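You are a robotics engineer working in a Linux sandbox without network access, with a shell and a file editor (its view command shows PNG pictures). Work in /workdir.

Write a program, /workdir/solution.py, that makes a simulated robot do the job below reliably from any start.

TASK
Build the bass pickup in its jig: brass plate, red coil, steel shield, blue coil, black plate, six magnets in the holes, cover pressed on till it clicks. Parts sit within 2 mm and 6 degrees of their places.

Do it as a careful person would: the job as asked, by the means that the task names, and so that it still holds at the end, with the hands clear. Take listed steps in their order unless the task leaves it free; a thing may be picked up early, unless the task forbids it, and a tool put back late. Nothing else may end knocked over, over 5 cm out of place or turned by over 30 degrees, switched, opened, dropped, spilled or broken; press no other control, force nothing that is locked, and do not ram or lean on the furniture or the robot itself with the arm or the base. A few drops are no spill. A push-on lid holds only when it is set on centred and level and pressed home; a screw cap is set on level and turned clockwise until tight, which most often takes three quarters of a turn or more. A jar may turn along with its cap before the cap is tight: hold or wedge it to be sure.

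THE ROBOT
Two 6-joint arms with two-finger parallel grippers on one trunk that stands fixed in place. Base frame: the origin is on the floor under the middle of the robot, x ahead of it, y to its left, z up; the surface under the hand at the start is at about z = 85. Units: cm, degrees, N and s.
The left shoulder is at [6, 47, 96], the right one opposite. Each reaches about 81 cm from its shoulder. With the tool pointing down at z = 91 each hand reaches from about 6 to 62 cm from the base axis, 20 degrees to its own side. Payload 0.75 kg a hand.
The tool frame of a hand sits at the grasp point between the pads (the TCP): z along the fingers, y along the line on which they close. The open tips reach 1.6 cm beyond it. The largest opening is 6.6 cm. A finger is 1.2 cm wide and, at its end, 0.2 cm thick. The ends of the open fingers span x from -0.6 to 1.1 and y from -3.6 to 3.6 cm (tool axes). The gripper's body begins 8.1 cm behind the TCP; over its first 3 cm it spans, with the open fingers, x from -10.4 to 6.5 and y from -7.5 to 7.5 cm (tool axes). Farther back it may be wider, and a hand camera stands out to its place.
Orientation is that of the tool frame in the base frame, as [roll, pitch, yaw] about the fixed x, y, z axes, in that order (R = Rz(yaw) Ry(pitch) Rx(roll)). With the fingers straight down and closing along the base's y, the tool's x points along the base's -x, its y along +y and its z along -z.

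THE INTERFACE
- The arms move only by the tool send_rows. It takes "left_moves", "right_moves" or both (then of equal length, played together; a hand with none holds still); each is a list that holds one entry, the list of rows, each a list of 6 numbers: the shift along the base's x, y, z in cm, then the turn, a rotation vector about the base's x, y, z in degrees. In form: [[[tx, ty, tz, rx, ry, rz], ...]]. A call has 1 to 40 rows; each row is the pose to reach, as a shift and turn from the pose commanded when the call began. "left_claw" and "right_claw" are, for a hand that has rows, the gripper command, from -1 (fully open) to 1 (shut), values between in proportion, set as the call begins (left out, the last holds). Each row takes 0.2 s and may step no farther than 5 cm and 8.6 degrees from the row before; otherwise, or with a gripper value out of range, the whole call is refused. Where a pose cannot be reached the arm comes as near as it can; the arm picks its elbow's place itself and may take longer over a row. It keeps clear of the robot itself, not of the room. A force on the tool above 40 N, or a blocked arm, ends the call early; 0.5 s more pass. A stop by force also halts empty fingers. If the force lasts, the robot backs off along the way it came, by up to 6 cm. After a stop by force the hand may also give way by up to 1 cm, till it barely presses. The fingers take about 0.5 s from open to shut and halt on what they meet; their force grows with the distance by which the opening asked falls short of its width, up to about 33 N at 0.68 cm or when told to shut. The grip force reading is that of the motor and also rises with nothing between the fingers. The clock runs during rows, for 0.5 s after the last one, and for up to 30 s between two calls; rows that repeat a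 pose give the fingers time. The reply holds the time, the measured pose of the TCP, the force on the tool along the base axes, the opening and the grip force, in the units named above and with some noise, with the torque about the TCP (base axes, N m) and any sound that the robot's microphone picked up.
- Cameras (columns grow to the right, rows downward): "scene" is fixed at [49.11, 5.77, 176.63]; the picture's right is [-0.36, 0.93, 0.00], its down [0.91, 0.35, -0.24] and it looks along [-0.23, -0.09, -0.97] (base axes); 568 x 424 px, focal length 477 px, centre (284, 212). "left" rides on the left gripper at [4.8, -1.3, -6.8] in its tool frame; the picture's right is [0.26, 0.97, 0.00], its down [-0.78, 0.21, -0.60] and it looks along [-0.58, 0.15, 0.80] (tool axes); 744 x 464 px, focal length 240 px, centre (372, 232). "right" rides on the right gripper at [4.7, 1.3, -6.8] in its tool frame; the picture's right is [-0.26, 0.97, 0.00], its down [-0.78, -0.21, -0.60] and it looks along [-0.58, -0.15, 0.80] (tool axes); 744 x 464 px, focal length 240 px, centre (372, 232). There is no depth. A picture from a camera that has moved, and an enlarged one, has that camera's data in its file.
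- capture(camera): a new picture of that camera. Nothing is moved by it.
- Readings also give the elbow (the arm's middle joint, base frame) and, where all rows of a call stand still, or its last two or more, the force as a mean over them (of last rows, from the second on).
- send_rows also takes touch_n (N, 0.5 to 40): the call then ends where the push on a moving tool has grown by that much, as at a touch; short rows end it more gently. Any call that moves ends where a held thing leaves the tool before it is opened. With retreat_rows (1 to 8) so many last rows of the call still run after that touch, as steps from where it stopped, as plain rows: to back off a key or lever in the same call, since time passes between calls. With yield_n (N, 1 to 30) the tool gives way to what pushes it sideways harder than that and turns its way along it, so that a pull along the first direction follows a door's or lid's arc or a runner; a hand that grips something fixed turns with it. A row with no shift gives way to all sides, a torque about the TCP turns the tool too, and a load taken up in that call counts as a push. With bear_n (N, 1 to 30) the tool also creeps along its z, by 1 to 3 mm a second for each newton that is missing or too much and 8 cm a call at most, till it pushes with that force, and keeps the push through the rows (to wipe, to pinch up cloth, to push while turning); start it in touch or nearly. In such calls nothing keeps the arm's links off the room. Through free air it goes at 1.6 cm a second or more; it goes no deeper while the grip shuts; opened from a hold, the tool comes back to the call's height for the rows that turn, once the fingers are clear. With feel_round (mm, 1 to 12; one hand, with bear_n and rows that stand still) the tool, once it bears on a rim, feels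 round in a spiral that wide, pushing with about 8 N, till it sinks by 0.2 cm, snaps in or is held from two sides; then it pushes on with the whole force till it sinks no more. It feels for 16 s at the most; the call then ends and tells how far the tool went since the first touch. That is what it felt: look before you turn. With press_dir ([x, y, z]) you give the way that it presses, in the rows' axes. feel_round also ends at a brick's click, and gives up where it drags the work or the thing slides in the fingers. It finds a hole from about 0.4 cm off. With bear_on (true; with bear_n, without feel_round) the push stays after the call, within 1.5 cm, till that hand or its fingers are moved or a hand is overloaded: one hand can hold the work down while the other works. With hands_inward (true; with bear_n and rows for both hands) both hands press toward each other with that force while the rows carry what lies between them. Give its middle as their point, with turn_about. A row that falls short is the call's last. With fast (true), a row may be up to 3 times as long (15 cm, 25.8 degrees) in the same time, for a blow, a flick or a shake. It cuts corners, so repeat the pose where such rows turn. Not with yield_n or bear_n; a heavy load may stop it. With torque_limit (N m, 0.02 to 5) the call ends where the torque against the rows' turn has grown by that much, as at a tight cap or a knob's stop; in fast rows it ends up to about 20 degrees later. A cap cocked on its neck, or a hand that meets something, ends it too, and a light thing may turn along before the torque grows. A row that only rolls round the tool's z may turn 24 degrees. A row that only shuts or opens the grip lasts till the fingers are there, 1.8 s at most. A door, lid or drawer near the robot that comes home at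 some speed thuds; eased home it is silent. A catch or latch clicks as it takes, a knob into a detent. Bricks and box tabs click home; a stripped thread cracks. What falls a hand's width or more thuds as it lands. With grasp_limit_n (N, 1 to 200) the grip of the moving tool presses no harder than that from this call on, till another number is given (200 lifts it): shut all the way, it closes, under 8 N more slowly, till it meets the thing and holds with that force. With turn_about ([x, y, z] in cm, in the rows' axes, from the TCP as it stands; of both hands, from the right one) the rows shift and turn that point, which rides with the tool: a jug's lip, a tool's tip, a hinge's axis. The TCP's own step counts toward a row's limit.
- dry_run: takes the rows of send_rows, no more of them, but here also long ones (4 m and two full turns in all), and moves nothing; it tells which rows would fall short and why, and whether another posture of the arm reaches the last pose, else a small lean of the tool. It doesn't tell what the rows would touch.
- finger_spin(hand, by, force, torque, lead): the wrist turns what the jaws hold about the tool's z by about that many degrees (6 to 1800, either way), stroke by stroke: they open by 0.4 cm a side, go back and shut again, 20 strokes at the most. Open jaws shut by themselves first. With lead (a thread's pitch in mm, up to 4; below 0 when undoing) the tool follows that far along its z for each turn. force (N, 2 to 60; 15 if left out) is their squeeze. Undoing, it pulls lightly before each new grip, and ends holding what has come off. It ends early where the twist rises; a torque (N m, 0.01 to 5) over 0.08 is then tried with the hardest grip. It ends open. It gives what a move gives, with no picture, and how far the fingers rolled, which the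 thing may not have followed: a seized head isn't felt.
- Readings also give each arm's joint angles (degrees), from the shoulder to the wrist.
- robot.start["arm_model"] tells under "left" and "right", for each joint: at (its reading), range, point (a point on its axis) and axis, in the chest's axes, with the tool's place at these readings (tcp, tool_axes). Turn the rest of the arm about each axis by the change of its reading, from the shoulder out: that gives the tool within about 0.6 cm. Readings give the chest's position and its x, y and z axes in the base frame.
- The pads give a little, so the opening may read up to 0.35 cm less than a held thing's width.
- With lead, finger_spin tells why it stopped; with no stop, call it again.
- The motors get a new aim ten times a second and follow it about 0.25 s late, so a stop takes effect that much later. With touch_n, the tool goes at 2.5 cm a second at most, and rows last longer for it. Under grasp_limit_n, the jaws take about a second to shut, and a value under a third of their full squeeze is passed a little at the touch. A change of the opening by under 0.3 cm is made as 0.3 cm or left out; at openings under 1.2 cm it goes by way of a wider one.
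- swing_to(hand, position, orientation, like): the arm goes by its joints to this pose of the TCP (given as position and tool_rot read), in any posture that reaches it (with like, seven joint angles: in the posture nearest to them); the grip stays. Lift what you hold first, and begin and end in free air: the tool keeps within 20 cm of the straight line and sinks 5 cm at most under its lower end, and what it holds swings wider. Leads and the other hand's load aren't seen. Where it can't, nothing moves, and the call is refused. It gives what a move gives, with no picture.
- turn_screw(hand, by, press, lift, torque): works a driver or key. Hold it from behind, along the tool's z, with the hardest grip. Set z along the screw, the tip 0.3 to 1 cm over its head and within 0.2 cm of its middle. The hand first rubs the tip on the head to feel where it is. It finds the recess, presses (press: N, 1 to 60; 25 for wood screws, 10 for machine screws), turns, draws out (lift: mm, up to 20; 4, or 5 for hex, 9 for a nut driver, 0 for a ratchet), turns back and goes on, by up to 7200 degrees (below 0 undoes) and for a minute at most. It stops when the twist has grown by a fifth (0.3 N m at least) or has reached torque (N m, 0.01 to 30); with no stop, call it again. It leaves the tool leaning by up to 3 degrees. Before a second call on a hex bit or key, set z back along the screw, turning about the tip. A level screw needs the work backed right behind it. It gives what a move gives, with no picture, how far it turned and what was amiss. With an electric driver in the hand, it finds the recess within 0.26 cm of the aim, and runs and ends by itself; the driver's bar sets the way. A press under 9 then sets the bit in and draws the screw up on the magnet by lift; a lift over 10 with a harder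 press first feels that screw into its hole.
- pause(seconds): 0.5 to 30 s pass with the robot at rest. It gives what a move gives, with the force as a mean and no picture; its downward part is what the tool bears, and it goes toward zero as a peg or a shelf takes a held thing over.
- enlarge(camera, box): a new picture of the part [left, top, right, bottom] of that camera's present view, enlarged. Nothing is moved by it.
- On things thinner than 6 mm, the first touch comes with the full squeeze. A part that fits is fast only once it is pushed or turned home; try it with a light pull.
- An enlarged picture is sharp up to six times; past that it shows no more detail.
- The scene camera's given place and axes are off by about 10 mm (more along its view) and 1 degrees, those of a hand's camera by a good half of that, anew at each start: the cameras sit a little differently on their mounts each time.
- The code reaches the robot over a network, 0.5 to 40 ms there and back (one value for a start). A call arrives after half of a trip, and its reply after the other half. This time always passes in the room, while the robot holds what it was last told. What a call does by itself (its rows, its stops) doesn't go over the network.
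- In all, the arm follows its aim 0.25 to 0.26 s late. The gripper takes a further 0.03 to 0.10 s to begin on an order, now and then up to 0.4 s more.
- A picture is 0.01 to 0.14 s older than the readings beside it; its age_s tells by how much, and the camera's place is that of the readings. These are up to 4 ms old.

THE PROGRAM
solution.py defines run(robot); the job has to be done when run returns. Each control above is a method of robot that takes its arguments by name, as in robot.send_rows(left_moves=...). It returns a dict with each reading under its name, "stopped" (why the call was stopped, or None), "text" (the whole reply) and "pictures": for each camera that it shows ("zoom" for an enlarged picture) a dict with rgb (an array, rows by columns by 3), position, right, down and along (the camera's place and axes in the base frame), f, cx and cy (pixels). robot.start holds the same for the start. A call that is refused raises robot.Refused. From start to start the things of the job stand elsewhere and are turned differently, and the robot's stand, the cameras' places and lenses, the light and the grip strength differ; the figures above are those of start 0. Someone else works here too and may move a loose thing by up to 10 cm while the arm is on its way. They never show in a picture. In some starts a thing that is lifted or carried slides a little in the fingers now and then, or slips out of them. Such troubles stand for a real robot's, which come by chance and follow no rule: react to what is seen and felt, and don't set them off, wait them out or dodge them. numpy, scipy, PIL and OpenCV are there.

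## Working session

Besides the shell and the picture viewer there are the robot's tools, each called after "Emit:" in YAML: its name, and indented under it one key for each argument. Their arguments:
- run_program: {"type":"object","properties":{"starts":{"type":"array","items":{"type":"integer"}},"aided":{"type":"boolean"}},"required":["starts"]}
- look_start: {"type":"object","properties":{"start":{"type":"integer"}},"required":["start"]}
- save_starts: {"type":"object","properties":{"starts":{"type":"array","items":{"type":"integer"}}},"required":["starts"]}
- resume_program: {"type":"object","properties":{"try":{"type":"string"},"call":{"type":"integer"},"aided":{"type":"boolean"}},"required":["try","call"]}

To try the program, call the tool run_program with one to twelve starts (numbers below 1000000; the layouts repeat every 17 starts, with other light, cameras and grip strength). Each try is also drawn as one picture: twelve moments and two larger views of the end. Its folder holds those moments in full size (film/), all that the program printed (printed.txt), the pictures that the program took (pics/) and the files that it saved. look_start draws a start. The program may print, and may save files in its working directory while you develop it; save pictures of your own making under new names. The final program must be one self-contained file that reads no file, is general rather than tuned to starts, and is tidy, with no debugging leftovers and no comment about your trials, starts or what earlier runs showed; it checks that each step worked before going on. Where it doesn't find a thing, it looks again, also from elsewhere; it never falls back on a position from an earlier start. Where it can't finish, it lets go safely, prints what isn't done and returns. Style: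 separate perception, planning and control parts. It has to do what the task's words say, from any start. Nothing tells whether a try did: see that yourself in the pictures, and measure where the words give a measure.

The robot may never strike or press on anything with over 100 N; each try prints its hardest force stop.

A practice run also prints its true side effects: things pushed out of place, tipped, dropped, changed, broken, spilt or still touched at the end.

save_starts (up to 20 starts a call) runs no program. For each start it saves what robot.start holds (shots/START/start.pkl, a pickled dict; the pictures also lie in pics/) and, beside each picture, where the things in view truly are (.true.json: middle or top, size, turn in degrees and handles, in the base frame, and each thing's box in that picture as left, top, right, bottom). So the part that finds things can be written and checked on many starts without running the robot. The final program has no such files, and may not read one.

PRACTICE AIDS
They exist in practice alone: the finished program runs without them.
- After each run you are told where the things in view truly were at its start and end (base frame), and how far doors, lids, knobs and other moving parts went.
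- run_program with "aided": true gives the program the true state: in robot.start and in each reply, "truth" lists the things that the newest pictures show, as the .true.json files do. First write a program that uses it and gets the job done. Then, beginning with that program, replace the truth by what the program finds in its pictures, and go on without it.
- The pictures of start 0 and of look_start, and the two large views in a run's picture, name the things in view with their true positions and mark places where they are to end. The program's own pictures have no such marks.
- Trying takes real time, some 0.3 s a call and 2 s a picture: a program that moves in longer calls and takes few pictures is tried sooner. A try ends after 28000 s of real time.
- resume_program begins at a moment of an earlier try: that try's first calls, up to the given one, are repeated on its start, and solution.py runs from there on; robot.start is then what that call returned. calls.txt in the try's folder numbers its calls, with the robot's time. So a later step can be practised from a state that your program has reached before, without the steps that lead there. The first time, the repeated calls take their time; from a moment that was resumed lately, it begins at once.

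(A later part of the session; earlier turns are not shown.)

View /workdir/dev/a.png

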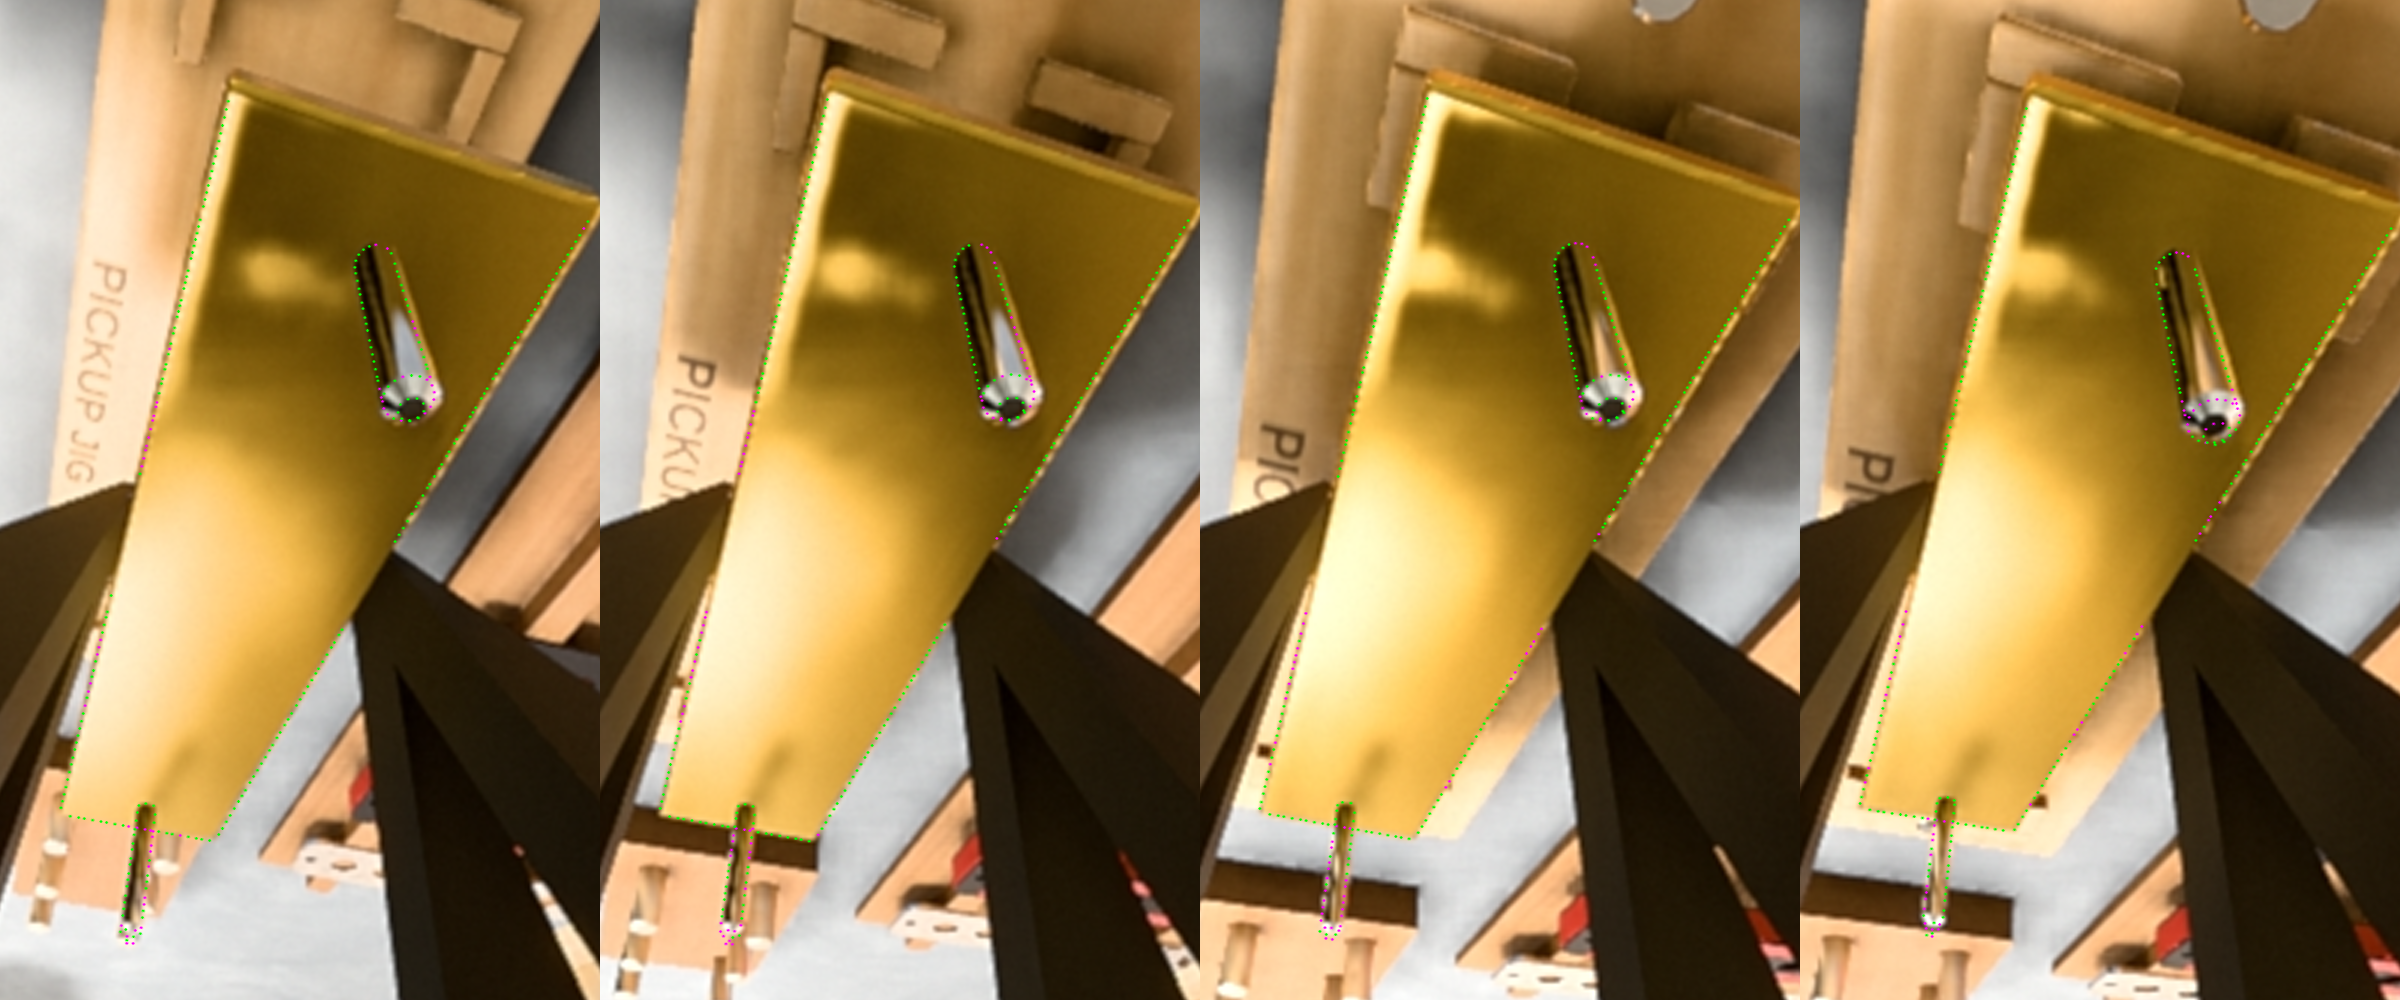

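```bash
cd /workdir && wc -l src/* dev/* && cat src/a_geo.py src/b_shapes.py
```

```text
      73 src/a_geo.py
     161 src/b_shapes.py
     305 src/c_vision.py
     114 src/d_scene.py
      89 src/e_eye.py
      80 src/f_plan.py
     211 src/g_arm.py
     158 src/h_job.py
       0 dev/G.json
   13089 dev/a.png
      14 dev/an1.py
      13 dev/an10.py
       9 dev/an12.py
      37 dev/an2.py
      17 dev/an3.py
      20 dev/an4.py
       9 dev/an5.py
   11000 dev/b.png
      28 dev/ba.pkl
     112 dev/ba.py
       3 dev/build.sh
    8027 dev/c.png
      44 dev/cams.pkl
      27 dev/common.py
      67 dev/ctl0.py
      23 dev/exp10.py
      13 dev/exp11.py
      19 dev/exp8.py
      23 dev/exp9.py
      29 dev/exp_head.py
      54 dev/fing.py
      64 dev/hooks.py
      26 dev/kin.py
       6 dev/ls5.py
       3 dev/m0.pkl
      14 dev/mont.py
       6 dev/only.py
      18 dev/pic.py
      12 dev/plot.py
      10 dev/rect.py
   12446 dev/sheet0.png
   11037 dev/sheet1.png
      22 dev/show.py
      12 dev/t1.py
      36 dev/t2.py
      17 dev/t3.py
       7 dev/t4.py
      14 dev/t5.py
      22 dev/t6.py
      11 dev/t7.py
       4 dev/v1.py
   57655 total
import copy
from dataclasses import dataclass

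import cv2
import numpy as np
from scipy.linalg import block_diag
from scipy.spatial.transform import Rotation


# ======================================================================================
# Rigid-body helpers. Poses are 4x4 matrices; lengths are in cm and angles in degrees.
# ======================================================================================

def turn(vector):
    """Rotation matrix of a rotation vector."""
    return cv2.Rodrigues(np.radians(np.asarray(vector, float)))[0]


def turn_vector(matrix):
    return Rotation.from_matrix(matrix).as_rotvec(degrees=True)


def pose(position=(0, 0, 0), rotation=None):
    result = np.eye(4)
    result[:3, 3] = position
    if rotation is not None:
        result[:3, :3] = rotation
    return result


def flat_pose(position, yaw):
    return pose(position, turn([0, 0, yaw]))


def inverse(frame):
    rotation = frame[:3, :3].T
    return pose(-rotation @ frame[:3, 3], rotation)


def apply(frame, points):
    return np.asarray(points, float) @ frame[:3, :3].T + frame[:3, 3]


def difference(goal, frame):
    """Shift and turn, in the outer axes, that take frame to goal."""
    return np.r_[goal[:3, 3] - frame[:3, 3], turn_vector(goal[:3, :3] @ frame[:3, :3].T)]


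def moved(frame, step):
    """Frame shifted and turned about its own origin, in the outer axes."""
    rotation = turn(step[3:]) @ frame[:3, :3] if len(step) > 3 else frame[:3, :3]
    return pose(frame[:3, 3] + step[:3], rotation)


def raised(frame, height):
    return moved(frame, [0, 0, height])


def yaw_of(frame):
    return np.degrees(np.arctan2(frame[1, 0], frame[0, 0]))


def lean_of(frame):
    return np.degrees(np.arccos(np.clip(frame[2, 2], -1, 1)))


def wrap(angle, period=360.0):
    return (angle + period / 2) % period - period / 2


def norm(vector):
    return float(np.linalg.norm(vector))


# ======================================================================================
# What the things look like. A thing's frame sits in the middle of its underside, with x
# along its length and z up.
# ======================================================================================

BENCH = 85.0
SAMPLE = 0.06                       # spacing of the points along a modelled edge
HOLES = (np.arange(6) - 2.5) * 1.7  # places of the magnet holes along a part
PIN_X, PIN_RADIUS, PIN_TOP = 5.6, 0.18, 2.9
JIG_TOP, FENCE, RAIL_TOP = 1.4, 0.44, 1.3
MAGNET_RADIUS, MAGNET_LENGTH = 0.475, 2.8
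SOCKETS = [(x, y, 0.5) for y in (-1.9, 1.9) for x in (-4.0, 0.0, 4.0)]


class Shape:
    """The edges by which a thing is recognised and the blocks with which it hides others."""

    def __init__(self, length, width, height):
        self.size = np.array([length, width, height])
        self.edges = np.zeros((0, 12))  # point, tangent, wall's normal, wall's height, trust, at foot
        self.posts = []                 # upright cylinders: x, y, radius, foot, top
        self.blocks = []                # lowest and highest corner

    def add(self, points, tangents, wall, trust, foot_trust=0.0):
        """Edges that run anticlockwise round a face, with a wall of that height below."""
        count = len(points)
        normals = np.cross(tangents, [0, 0, 1])
        top = np.c_[points, tangents, normals, np.tile([wall, trust, 0], (count, 1))]
        foot = np.c_[points - [0, 0, wall], tangents, normals, np.tile([-wall, foot_trust, 1], (count, 1))]
        self.edges = np.vstack([self.edges] + [top] * (trust > 0) + [foot] * (foot_trust > 0))

    def line(self, start, end, wall=0.0, trust=1.0, foot_trust=0.0):
        start, end = np.array(start, float), np.array(end, float)
        count = max(1, round(norm(end - start) / SAMPLE))
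        points = start + np.outer((np.arange(count) + 0.5) / count, end - start)
        self.add(points, np.tile((end - start) / norm(end - start), (count, 1)), wall, trust, foot_trust)

    def arc(self, centre, radius, first=0, last=360, wall=0.0, trust=1.0, foot_trust=0.0):
        count = max(1, round(radius * np.radians(abs(last - first)) / SAMPLE))
        angles = np.radians(first + (last - first) * (np.arange(count) + 0.5) / count)
        outward = np.c_[np.cos(angles), np.sin(angles), np.zeros(count)]
        tangents = np.sign(last - first) * np.cross([0, 0, 1], outward)
        self.add(np.array(centre) + radius * outward, tangents, wall, trust, foot_trust)

    def hole(self, centre, radius, wall, trust=1.0):
        self.arc(centre, radius, 360, 0, wall, trust)

    def outline(self, centre, length, width, corner=0.0, wall=0.0, trust=1.0, foot_trust=0.0):
        inset = max(corner, 0.08)
        for quarter in range(4):
            frame = flat_pose(centre, 90 * quarter)
            out, along = (length / 2, width / 2) if quarter % 2 == 0 else (width / 2, length / 2)
            self.line(*apply(frame, [[out, inset - along, 0], [out, along - inset, 0]]), wall, trust, foot_trust)
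            if corner:
                middle = apply(frame, [out - corner, along - corner, 0])
                self.arc(middle, corner, 90 * quarter, 90 * quarter + 90, wall, trust, foot_trust)

    def block(self, x, y, length, width, foot, top):
        self.blocks.append([[x - length / 2, y - width / 2, foot], [x + length / 2, y + width / 2, top]])

    def post(self, x, y, radius, foot, top):
        self.posts.append((x, y, radius, foot, top))
        self.block(x, y, 1.7 * radius, 1.7 * radius, foot, top)


def layer_shape(height, foot_trust=0.0, stripes=False):
    shape = Shape(12.2, 2.7, height)
    shape.outline((0, 0, height), 12.19, 2.69, 0.53, height, foot_trust=foot_trust)
    shape.block(0, 0, 12.2, 2.7, 0, height)
    for x in HOLES:
        shape.hole((x, 0, height), 0.492, height)
    for side in (-1, 1):
        shape.hole((side * PIN_X, 0, height), 0.215, height)
        if stripes:
            shape.outline((0, side * 0.97, height), 10.41, 0.58)
    return shape


def brass_shape():
    """Its rounded rim mirrors the light, so the chamfered tips of its pins count for more."""
    shape = Shape(13.2, 3.4, 0.3)
    shape.outline((0, 0, 0.27), 13.17, 3.38, 0, 0.26, 0.6)
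    shape.block(0, 0, 13.2, 3.4, 0, 0.3)
    for side in (-1, 1):
        shape.post(side * PIN_X, 0, PIN_RADIUS, 0.3, PIN_TOP - 0.2)
        shape.arc((side * PIN_X, 0, PIN_TOP - 0.15), PIN_RADIUS, wall=2.45, trust=2.0, foot_trust=1.5)
        shape.arc((side * PIN_X, 0, PIN_TOP), PIN_RADIUS / 2, trust=2.0)
    return shape


def cover_shape():
    shape = Shape(13.0, 3.4, 2.7)
    shape.outline((0, 0, 2.7), 13.03, 3.4, 0.32, 2.7, foot_trust=0.5)
    shape.block(0, 0, 13.0, 3.4, 0, 2.7)
    for x in HOLES:
        shape.hole((x, 0, 2.7), 0.517, 0.15)
    return shape


def magnet_shape():
    shape = Shape(2 * MAGNET_RADIUS, 2 * MAGNET_RADIUS, MAGNET_LENGTH)
    shape.arc((0, 0, MAGNET_LENGTH - 0.08), MAGNET_RADIUS, wall=2.7)
    shape.arc((0, 0, MAGNET_LENGTH), MAGNET_RADIUS - 0.08, trust=0.5)
    shape.arc((0, 0, MAGNET_LENGTH - 0.08), MAGNET_RADIUS, wall=MAGNET_LENGTH - 0.16, trust=0, foot_trust=1.0)
    shape.post(0, 0, MAGNET_RADIUS, 0.1, MAGNET_LENGTH - 0.1)
    return shape


def jig_shape():
    shape = Shape(17.0, 6.4, JIG_TOP)
    shape.outline((0, 0, JIG_TOP - 0.02), 17.0, 6.38, 0.12, JIG_TOP - 0.15, foot_trust=0.2)
    shape.block(0, 0, 17.0, 6.4, 0, JIG_TOP)
    for end in (-1, 1):
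        shape.arc((end * 7.82, 0, JIG_TOP + 0.04), 0.333)
        for side in (-1, 1):
            for x, y, length, width in ((6.845, 1.34, 0.37, 1.57), (6.06, 1.94, 1.19, 0.37)):
                shape.outline((end * x, side * y, JIG_TOP + FENCE - 0.02), length, width, 0, FENCE, 0.3)
                shape.block(end * x, side * y, length, width, JIG_TOP, JIG_TOP + FENCE - 0.02)
    return shape


def magnet_rack_shape():
    shape = Shape(11.6, 6.8, 1.4)
    shape.outline((0, 0, 1.4), 11.6, 6.8, 0, 1.3)
    shape.block(0, 0, 11.6, 6.8, 0, 1.4)
    return shape


SHAPES = {
    'jig': jig_shape(),
    'magnet rack': magnet_rack_shape(),
    'brass plate': brass_shape(),
    'red coil': layer_shape(1.0, stripes=True),
    'steel shield': layer_shape(0.2),
    'blue coil': layer_shape(1.0, stripes=True),
    'black plate': layer_shape(0.2, foot_trust=1.0),
    'cover': cover_shape(),
    'magnet': magnet_shape(),
}


def finger_shape(opening):
    """The edges of both fingers that a hand camera sees against the bench, in the tool frame."""
    shape = Shape(0, 0, 0)
    for side in (-1, 1):
        place = np.array([[0.714, 0.018, 1.6], [-0.25, 0.018, 1.6], [-1.136, 0.263, -0.9],
                          [0.714, 0.233, 1.6], [1.238, 1.294, -0.9]]) + [0, opening / 2, 0]
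        place[:, 1] *= side
        for start, end, first, last in ((0, 1, 0.1, 0.9), (1, 2, 0.05, 1.4), (3, 4, 0.05, 0.85)):
            shape.line(*(place[start] + share * (place[end] - place[start]) for share in (first, last)))
    return shape


def finger_hulls(opening):
    """For each finger, the corners of two solids that together enclose it, in the tool frame."""
    sections = [(1.66, -0.33, 0.79, -0.04, 0.3), (-0.9, -1.24, 1.33, 0.17, 1.4),
                (-2.2, -1.72, 1.55, 0.28, 1.95), (-5.5, -3.0, 2.3, 0.3, 5.8)]
    return [np.array([[x, side * (opening / 2 + y), z] for z, *spans in sections[first:first + count]
                      for x in spans[:2] for y in spans[2:]])
            for side in (-1, 1) for first, count in ((0, 3), (2, 2))]
```

```bash
cd /workdir && cat src/c_vision.py src/e_eye.py
```

```text
# ======================================================================================
# Perception, part 1: fitting modelled edges to pictures.
# ======================================================================================

SPACING = 2.5     # pixels between the places at which an edge is measured
EDGE_NOISE = 1.5  # pixels; generous, since neighbouring measurements err alike


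class Thing:
    """A shape at a pose; doubt is the spread of that pose's shift and turn."""

    def __init__(self, name, frame, doubt=(0, 0, 0, 0, 0, 0), shape=None):
        self.name = name
        self.shape = shape or SHAPES[name]
        self.frame = frame
        self.doubt = np.array(doubt, float)
        self.seen = 0.0     # length of its edges in view at the last fit, in pixels
        self.support = 0.0  # share of that length which the picture bore out


def edge_contrast(rgb):
    """Squared contrast at each pixel, with the edge's direction as a doubled angle."""
    smooth = cv2.GaussianBlur(rgb.astype(np.float32), (0, 0), 0.8)
    scale = 1 / (8 * (40 + 0.4 * cv2.GaussianBlur(smooth.mean(axis=2), (0, 0), 3)))[..., None]
    across = cv2.Sobel(smooth, cv2.CV_32F, 1, 0) * scale
    down = cv2.Sobel(smooth, cv2.CV_32F, 0, 1) * scale
    return np.dstack([(across ** 2 - down ** 2).sum(axis=2), 2 * (across * down).sum(axis=2)])


def edge_field(contrast, blur):
    """Edge directions, all of about equal strength, spread over that many pixels."""
    strength = np.linalg.norm(contrast, axis=2, keepdims=True)
    return cv2.GaussianBlur(contrast / (strength + 0.06 ** 2), (0, 0), blur)


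class View:
    """One picture, ready for the search for edges."""

    def __init__(self, picture):
        axes = np.array([picture['right'], picture['down'], picture['along']], float).T
        self.camera = pose(picture['position'], Rotation.from_matrix(axes).as_matrix())
        self.focal = float(picture['f'])
        self.centre = np.array([picture['cx'], picture['cy']], float)
        self.rgb = np.asarray(picture['rgb'], np.uint8)
        self.size = np.array(self.rgb.shape[1::-1])
        self.free = np.ones(self.rgb.shape[:2], np.uint8)
        self.contrast = edge_contrast(self.rgb)
        self.fields = {}

    def pixels(self, local):
        return self.centre + self.focal * local[..., :2] / np.maximum(local[..., 2:], 0.05)

    def project(self, points, camera):
        return self.pixels(apply(inverse(camera), points))

    def sample(self, image, pixels):
        grid = (pixels - 0.5).astype(np.float32)
        return cv2.remap(image, grid[..., 0], grid[..., 1], cv2.INTER_LINEAR, borderMode=cv2.BORDER_CONSTANT)

    def shows(self, pixels, margin=3):
        inside = np.all((pixels > margin) & (pixels < self.size - margin), axis=-1)
        cells = np.clip(pixels, 0, self.size - 1).astype(int)
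        return inside & (self.free[cells[..., 1], cells[..., 0]] > 0)

    def blank(self, corners, camera):
        """Leave out what lies behind the solid with these corners."""
        pixels = np.clip(self.project(corners, camera), -5000, 5000)
        cv2.fillPoly(self.free, [cv2.convexHull(pixels.astype(np.int32))], 0)
        self.fields = {}

    def field(self, blur):
        if blur not in self.fields:
            self.fields[blur] = edge_field(self.contrast * self.free[..., None], blur)
        return self.fields[blur]

    def nearest_edges(self, pixels, normals, reach):
        """Offset along each normal to the likeliest edge, and how clear that edge is."""
        steps = np.arange(-np.ceil(reach) - 1, np.ceil(reach) + 1.1, 0.5 if reach < 4 else 1.0)
        contrast = self.sample(self.contrast, pixels[:, None] + steps[:, None] * normals[:, None])
        strength = np.sqrt(np.maximum(0, np.einsum('nsk,nk->ns', contrast, doubled(normals))))
        before, here, after = strength[:, :-2], strength[:, 1:-1], strength[:, 2:]
        clear = np.where((here >= before) & (here > after), here ** 2 / (here ** 2 + 0.05 ** 2), 0)
        best = np.argmax(clear * np.sqrt(here) * np.exp(-0.5 * (steps[1:-1] / (0.6 * reach)) ** 2), axis=1)
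        rows = np.arange(len(pixels))
        before, here, after = before[rows, best], here[rows, best], after[rows, best]
        between = np.clip(0.5 * (after - before) / (2 * here - before - after + 1e-9), -0.5, 0.5)
        return steps[best + 1] + between * (steps[1] - steps[0]), clear[rows, best]


def doubled(normals):
    return np.stack([normals[..., 0] ** 2 - normals[..., 1] ** 2, 2 * normals[..., 0] * normals[..., 1]], axis=-1)


def hidden(points, eye, thing, margin):
    """Whether the thing's blocks, grown by the margin, stand between the eye and each point."""
    if not thing.shape.blocks:
        return np.zeros(len(points), bool)
    inward = inverse(thing.frame)
    start = apply(inward, eye)
    rays = apply(inward, points) - start
    blocks = np.array(thing.shape.blocks) + np.outer([-1, 1], [margin, margin, -0.02]) - start
    cuts = blocks[None] / np.where(np.abs(rays) < 1e-9, 1e-9, rays)[:, None, None]
    enter, leave = cuts.min(axis=2).max(axis=2), cuts.max(axis=2).min(axis=2)
    return np.any((enter < leave) & (enter < 1) & (leave > 0), axis=1)


def post_edges(shape, eye):
    """The outlines that the shape's cylinders show to an eye given in its frame."""
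    rows = []
    for x, y, radius, foot, top in shape.posts:
        heights = np.arange(foot + SAMPLE, top, SAMPLE)
        distance = np.hypot(eye[0] - x, eye[1] - y)
        if distance > 1.5 * radius:
            for side in (-1, 1):
                angle = np.arctan2(eye[1] - y, eye[0] - x) + side * np.arccos(radius / distance)
                edge = np.tile([x + radius * np.cos(angle), y + radius * np.sin(angle), 0,
                                0, 0, 1, 0, 0, 0, 0, 1, 0], (len(heights), 1))
                edge[:, 2] = heights
                rows.append(edge)
    return rows


def image_normals(view, camera, points, tangents):
    """Pixels of the points, the edges' normals there and the pixels that one sample spans."""
    pixels = view.project(points, camera)
    along = view.project(points + SAMPLE * tangents, camera) - pixels
    span = np.linalg.norm(along, axis=1) + 1e-9
    return pixels, along[:, ::-1] * [1, -1] / span[:, None], span


def visible_edges(view, camera, thing, others):
    """Points, tangents and weights of the thing's edges that can be told apart in the view."""
    eye = apply(inverse(thing.frame), camera[:3, 3])
    edges = np.vstack([thing.shape.edges] + post_edges(thing.shape, eye))
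    local_camera = inverse(thing.frame) @ camera
    pixels, normals, span = image_normals(view, local_camera, edges[:, :3], edges[:, 3:6])
    wall = np.abs(np.sum(normals * (view.project(edges[:, :3] - np.outer(edges[:, 9], [0, 0, 1]), local_camera)
                                    - pixels), axis=1))
    facing = np.sum(edges[:, 6:9] * (eye - edges[:, :3]), axis=1) > 0
    usable = np.where(edges[:, 11] > 0, facing & ((wall > 3.5) | (edges[:, 10] >= 1)),
                      ~facing | (wall < 0.7) | (wall > 3.5))
    usable &= view.shows(pixels) & (apply(inverse(local_camera), edges[:, :3])[:, 2] > 1)
    chosen = np.flatnonzero(usable)
    travelled = np.cumsum(np.minimum(span[chosen], SPACING)) // SPACING
    edges = edges[chosen[np.diff(travelled, prepend=0) > 0]]
    points = apply(thing.frame, edges[:, :3])
    shown = ~hidden(points, camera[:3, 3], thing, -0.15)
    for other in others:
        if other is not thing:
            shown &= ~hidden(points, camera[:3, 3], other, 0.08)
    return edges[shown, :3], edges[shown, 3:6], edges[shown, 10]


def pixel_slopes(view, camera, points, normals):
    """How far each point's pixel goes along its normal when the point is shifted."""
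    local = apply(inverse(camera), points)
    slope = np.c_[normals, -np.sum(normals * local[:, :2], axis=1) / local[:, 2]] * view.focal / local[:, 2:]
    return slope @ camera[:3, :3].T


def measure(view, camera, frame, edges, reach):
    """Pixel offsets of the edges, their weights, and the offsets' change with a shift of each point."""
    points, tangents = apply(frame, edges[0]), edges[1] @ frame[:3, :3].T
    pixels, normals, _ = image_normals(view, camera, points, tangents)
    offsets, clear = view.nearest_edges(pixels, normals, reach)
    return points, offsets, clear * edges[2], pixel_slopes(view, camera, points, normals)


def motion_slopes(points, slope, centre):
    """Change of each pixel offset with a shift of the points and their turn about the centre."""
    return np.c_[slope, np.radians(np.cross(points - centre, slope))]


def spread(doubt):
    return np.diag(np.maximum(doubt, 1e-4) ** 2)


@dataclass
class Fit:
    """A camera and things as a picture shows them. The score is the length of edge borne out."""
    camera: np.ndarray
    covariance: np.ndarray
    things: list

    @property
    def score(self):
        return sum(thing.seen * thing.support for thing in self.things)

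    @property
    def support(self):
        return self.score / max(1.0, sum(thing.seen for thing in self.things))


def fit(views, camera, covariance, things, blockers=(), reaches=(4, 3, 2, 1.5), start=None):
    """Adjust a camera and copies of the things, within their doubts, till the edges match the views.

    The views share the camera. Start is a first guess for the camera and each thing.
    """
    priors = [camera] + [thing.frame for thing in things]
    frames = list(start or priors)
    things = [copy.copy(thing) for thing in things]
    stiffness = block_diag(np.linalg.inv(covariance), *(np.linalg.inv(spread(thing.doubt)) for thing in things))
    for index, reach in enumerate(reaches):
        for thing, frame in zip(things, frames[1:]):
            thing.frame, thing.seen, thing.support = frame, 0.0, 0.0
        if index in (0, len(reaches) - 2):
            sights = [(number, view, visible_edges(view, frames[0], thing, things + list(blockers)))
                      for number, thing in enumerate(things) for view in views]
            sights = [sight for sight in sights if len(sight[2][0])]
        if not sights:
            return Fit(camera, covariance, things)
        measured = []
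        for number, view, edges in sights:
            points, offsets, weights, slope = measure(view, frames[0], frames[number + 1], edges, reach)
            rows = np.zeros((len(points), len(stiffness)))
            rows[:, :6] = -motion_slopes(points, slope, frames[0][:3, 3])
            rows[:, 6 * number + 6:6 * number + 12] = motion_slopes(points, slope, frames[number + 1][:3, 3])
            measured.append((rows, offsets, weights, edges[2], np.full(len(points), number)))
        rows, offsets, weights, trust, owners = map(np.concatenate, zip(*measured))
        pull = stiffness @ np.concatenate([difference(prior, frame) for prior, frame in zip(priors, frames)])
        step = np.zeros(len(stiffness))
        for width in (0.7, 0.45, 0.3):
            robust = weights / (1 + ((offsets - rows @ step) / (width * reach)) ** 2) ** 2 / EDGE_NOISE ** 2
            information = rows.T @ (rows * robust[:, None]) + stiffness
            step = np.linalg.solve(information, rows.T @ (robust * offsets) + pull)
        frames = [moved(frame, part) for frame, part in zip(frames, step.reshape(-1, 6))]
    agreed = weights * (np.abs(offsets - rows @ step) < 1.0)
    posterior = np.linalg.inv(information)
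    for number, thing in enumerate(things):
        thing.frame = frames[number + 1]
        thing.seen = SPACING * trust[owners == number].sum()
        thing.support = SPACING * agreed[owners == number].sum() / max(thing.seen, SPACING)
        thing.doubt = np.sqrt(np.diag(posterior))[6 * number + 6:6 * number + 12]
    return Fit(frames[0], posterior[:6, :6], things)


def motions_about(centre, steps):
    motions = np.tile(np.eye(4), (len(steps), 1, 1))
    motions[:, :3, :3] = Rotation.from_rotvec(steps[:, 3:], degrees=True).as_matrix()
    motions[:, :3, 3] = centre + steps[:, :3] - motions[:, :3, :3] @ centre
    return motions


def lattice(counts):
    """All integer vectors within the ellipsoid of these half axes."""
    axes = [np.arange(-int(count), int(count) + 1) for count in counts]
    grid = np.stack(np.meshgrid(*axes, indexing='ij'), axis=-1).reshape(-1, len(counts))
    return grid[np.sum((grid / np.maximum(counts, 1e-9)) ** 2, axis=1) <= 1.2]


def likely_motions(view, camera, things, blockers, centre, covariance, count=3):
    """The rigid motions of all the things together, about the centre, that best match the view.

    The motions that the covariance allows are tried coarsely on blurred edges, the best ever more finely.
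    """
    sights = [(thing, visible_edges(view, camera, thing, list(things) + list(blockers))) for thing in things]
    points = np.vstack([apply(thing.frame, edges[0]) for thing, edges in sights])
    tangents = np.vstack([edges[1] @ thing.frame[:3, :3].T for thing, edges in sights])
    trust = np.concatenate([edges[2] for _, edges in sights])
    if len(points) < 10:
        return []
    points, tangents, trust = (part[::1 + len(points) // 260] for part in (points, tangents, trust))
    normals = image_normals(view, camera, points, tangents)[1]
    directions = doubled(normals) * trust[:, None]
    root = np.linalg.cholesky(covariance)
    slopes = motion_slopes(points, pixel_slopes(view, camera, points, normals), centre) @ root
    _, pixel_spread, axes = np.linalg.svd(slopes / np.sqrt(len(points)), full_matrices=False)
    pixel_spread += 1e-6
    per_pixel = axes @ root.T / pixel_spread[:, None]
    pitch = 2.0
    while np.prod(2 * np.floor(3 * pixel_spread / pitch) + 1) > 250000:
        pitch *= 1.15
    trials = lattice(3 * pixel_spread / pitch) * pitch
    while True:
        field, scores = view.field(0.6 * pitch), []
        for batch in np.array_split(trials, 1 + len(trials) // 2000):
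            local = inverse(camera) @ motions_about(centre, batch @ per_pixel)
            landing = view.pixels(points @ local[:, :3, :3].transpose(0, 2, 1) + local[:, None, :3, 3])
            scores.append(np.einsum('mnk,nk->m', view.sample(field, landing), directions))
        scores = np.concatenate(scores) * np.exp(-0.01 * np.sum((trials / pixel_spread) ** 2, axis=1))
        best = []
        while len(best) < (count if pitch <= 2 else 10 * count) and scores.max() > -np.inf:
            best.append(trials[np.argmax(scores)])
            scores[np.linalg.norm(trials - best[-1], axis=1) < 1.5 * pitch] = -np.inf
        if pitch <= 2:
            return list(motions_about(centre, np.array(best) @ per_pixel))
        pitch = max(2.0, pitch / 1.8)
        trials = np.vstack(np.array(best)[:, None] + lattice(1.6 * (3 * pixel_spread > pitch)) * pitch)


def place_camera(views, camera, covariance, things, blockers=()):
    """The best fit of a camera whose pose may be far off."""
    motions = likely_motions(views[-1], camera, things, blockers, camera[:3, 3], covariance)
    starts = [[inverse(motion) @ camera] + [thing.frame for thing in things] for motion in motions] + [None]
    return max((fit(views, camera, covariance, things, blockers, start=start) for start in starts),
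               key=lambda result: result.support)


def place_thing(view, camera, thing, blockers=()):
    """The best fit of a thing whose pose may be far off, seen by a camera whose pose is known."""
    motions = likely_motions(view, camera, [thing], blockers, thing.frame[:3, 3], spread(thing.doubt))
    starts = [[camera, motion @ thing.frame] for motion in motions] + [None]
    return max((fit([view], camera, spread(np.zeros(6)), [thing], blockers, start=start) for start in starts),
               key=lambda result: result.support).things[0]


# ======================================================================================
# Perception, part 3: a hand's camera, which tells where the hand is and what it holds.
# ======================================================================================

AT_REST = np.array([0.05, 0.05, 0, 0, 0, 0.25])     # least doubt of a thing that lies on something
ROUGH = np.array([0.5, 0.5, 0, 0, 0, 2.5])          # doubt of a thing found from afar
HELD = np.array([0.02, 0.02, 0.02, 0.2, 0.2, 0.1])  # least doubt of a held thing, in the tool's axes
GRASPED = np.array([0.15, 0.08, 0.1, 1.5, 2.0, 1.0])
SLID = np.array([0.5, 0.1, 0.4, 2.5, 6.0, 1.5])
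KNOWN = spread(np.zeros(6))


def block_corners(thing):
    return [apply(thing.frame, np.array(np.meshgrid(*np.array(block).T)).reshape(3, -1).T * [1.01, 1.05, 1])
            for block in thing.shape.blocks]


class Eye:
    def __init__(self, robot, arm):
        self.robot, self.arm = robot, arm
        self.views = [View(robot.start['pictures'][arm.side])]
        self.given = inverse(arm.read_pose) @ self.views[0].camera
        self.mount = self.given
        self.held = None  # a thing whose pose is given in the tool frame
        self.view = None

    @property
    def camera(self):
        return self.arm.tool @ self.mount

    def capture(self):
        self.view = View(self.robot.capture(camera=self.arm.side)['pictures'][self.arm.side])
        self.arm.refine(self.view.camera @ inverse(self.given))
        return self.view

    def find_mount(self):
        """Work out from the fingers in the views so far how the camera truly sits on the hand."""
        fingers = [Thing('fingers', np.eye(4), shape=finger_shape(self.arm.opening))]
        orders = [self.views[first:] + self.views[:first] for first in range(len(self.views))]
        best = max((place_camera(views, self.given, spread(np.full(6, 0.5)), fingers) for views in orders),
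                   key=lambda result: result.support)
        self.mount = best.camera
        return best.support > 0.75

    def follow_held(self, view):
        held = self.held
        best = place_thing(view, self.mount, held)
        if best.support < 0.75:
            slid = place_thing(view, self.mount, Thing(held.name, held.frame, SLID))
            best = slid if slid.support > best.support + 0.1 else best
        held.seen, held.support = best.seen, best.support
        if best.support > 0.45:
            held.frame, held.doubt = best.frame, np.maximum(best.doubt, HELD)
        for corners in block_corners(held):
            view.blank(corners, self.mount)

    def look(self, things, focus=()):
        """Correct the hand's pose and those of the things from a new picture; tells whether it made sense."""
        view = self.capture()
        for corners in finger_hulls(self.arm.opening):
            view.blank(corners, self.mount)
        if self.held:
            self.follow_held(view)
        camera, covariance, _ = self.arm.calibration.camera(self.arm.joints, self.mount)
        for thing in things:
            thing.seen = thing.support = 0.0
        near = [thing for thing in things if norm(thing.frame[:2, 3] - camera[:2, 3]) < 30]
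        if not near:
            return False
        result = place_camera([view], camera, covariance, near)
        start = [result.camera] + [thing.frame for thing in result.things]
        for number, (thing, found) in enumerate(zip(near, result.things)):
            if found.seen > 30 and (thing in focus or found.support < 0.7 and thing.doubt.max() > 1):
                again = place_thing(view, result.camera, thing, [other for other in result.things if other is not found])
                if again.support > found.support:
                    start[number + 1] = again.frame
        result = fit([view], camera, covariance, near, reaches=(3, 2, 1.5), start=start)
        for thing, found in zip(near, result.things):
            thing.seen, thing.support = found.seen, found.support
        if result.support < 0.45 or result.score < 120:
            return False
        self.arm.calibration.learn(self.arm.joints, self.mount, result)
        for thing, found in zip(near, result.things):
            if found.support > 0.5 and found.seen > 30:
                thing.frame = found.frame
                thing.doubt = np.minimum(thing.doubt, np.maximum(found.doubt, AT_REST))
        return True
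```

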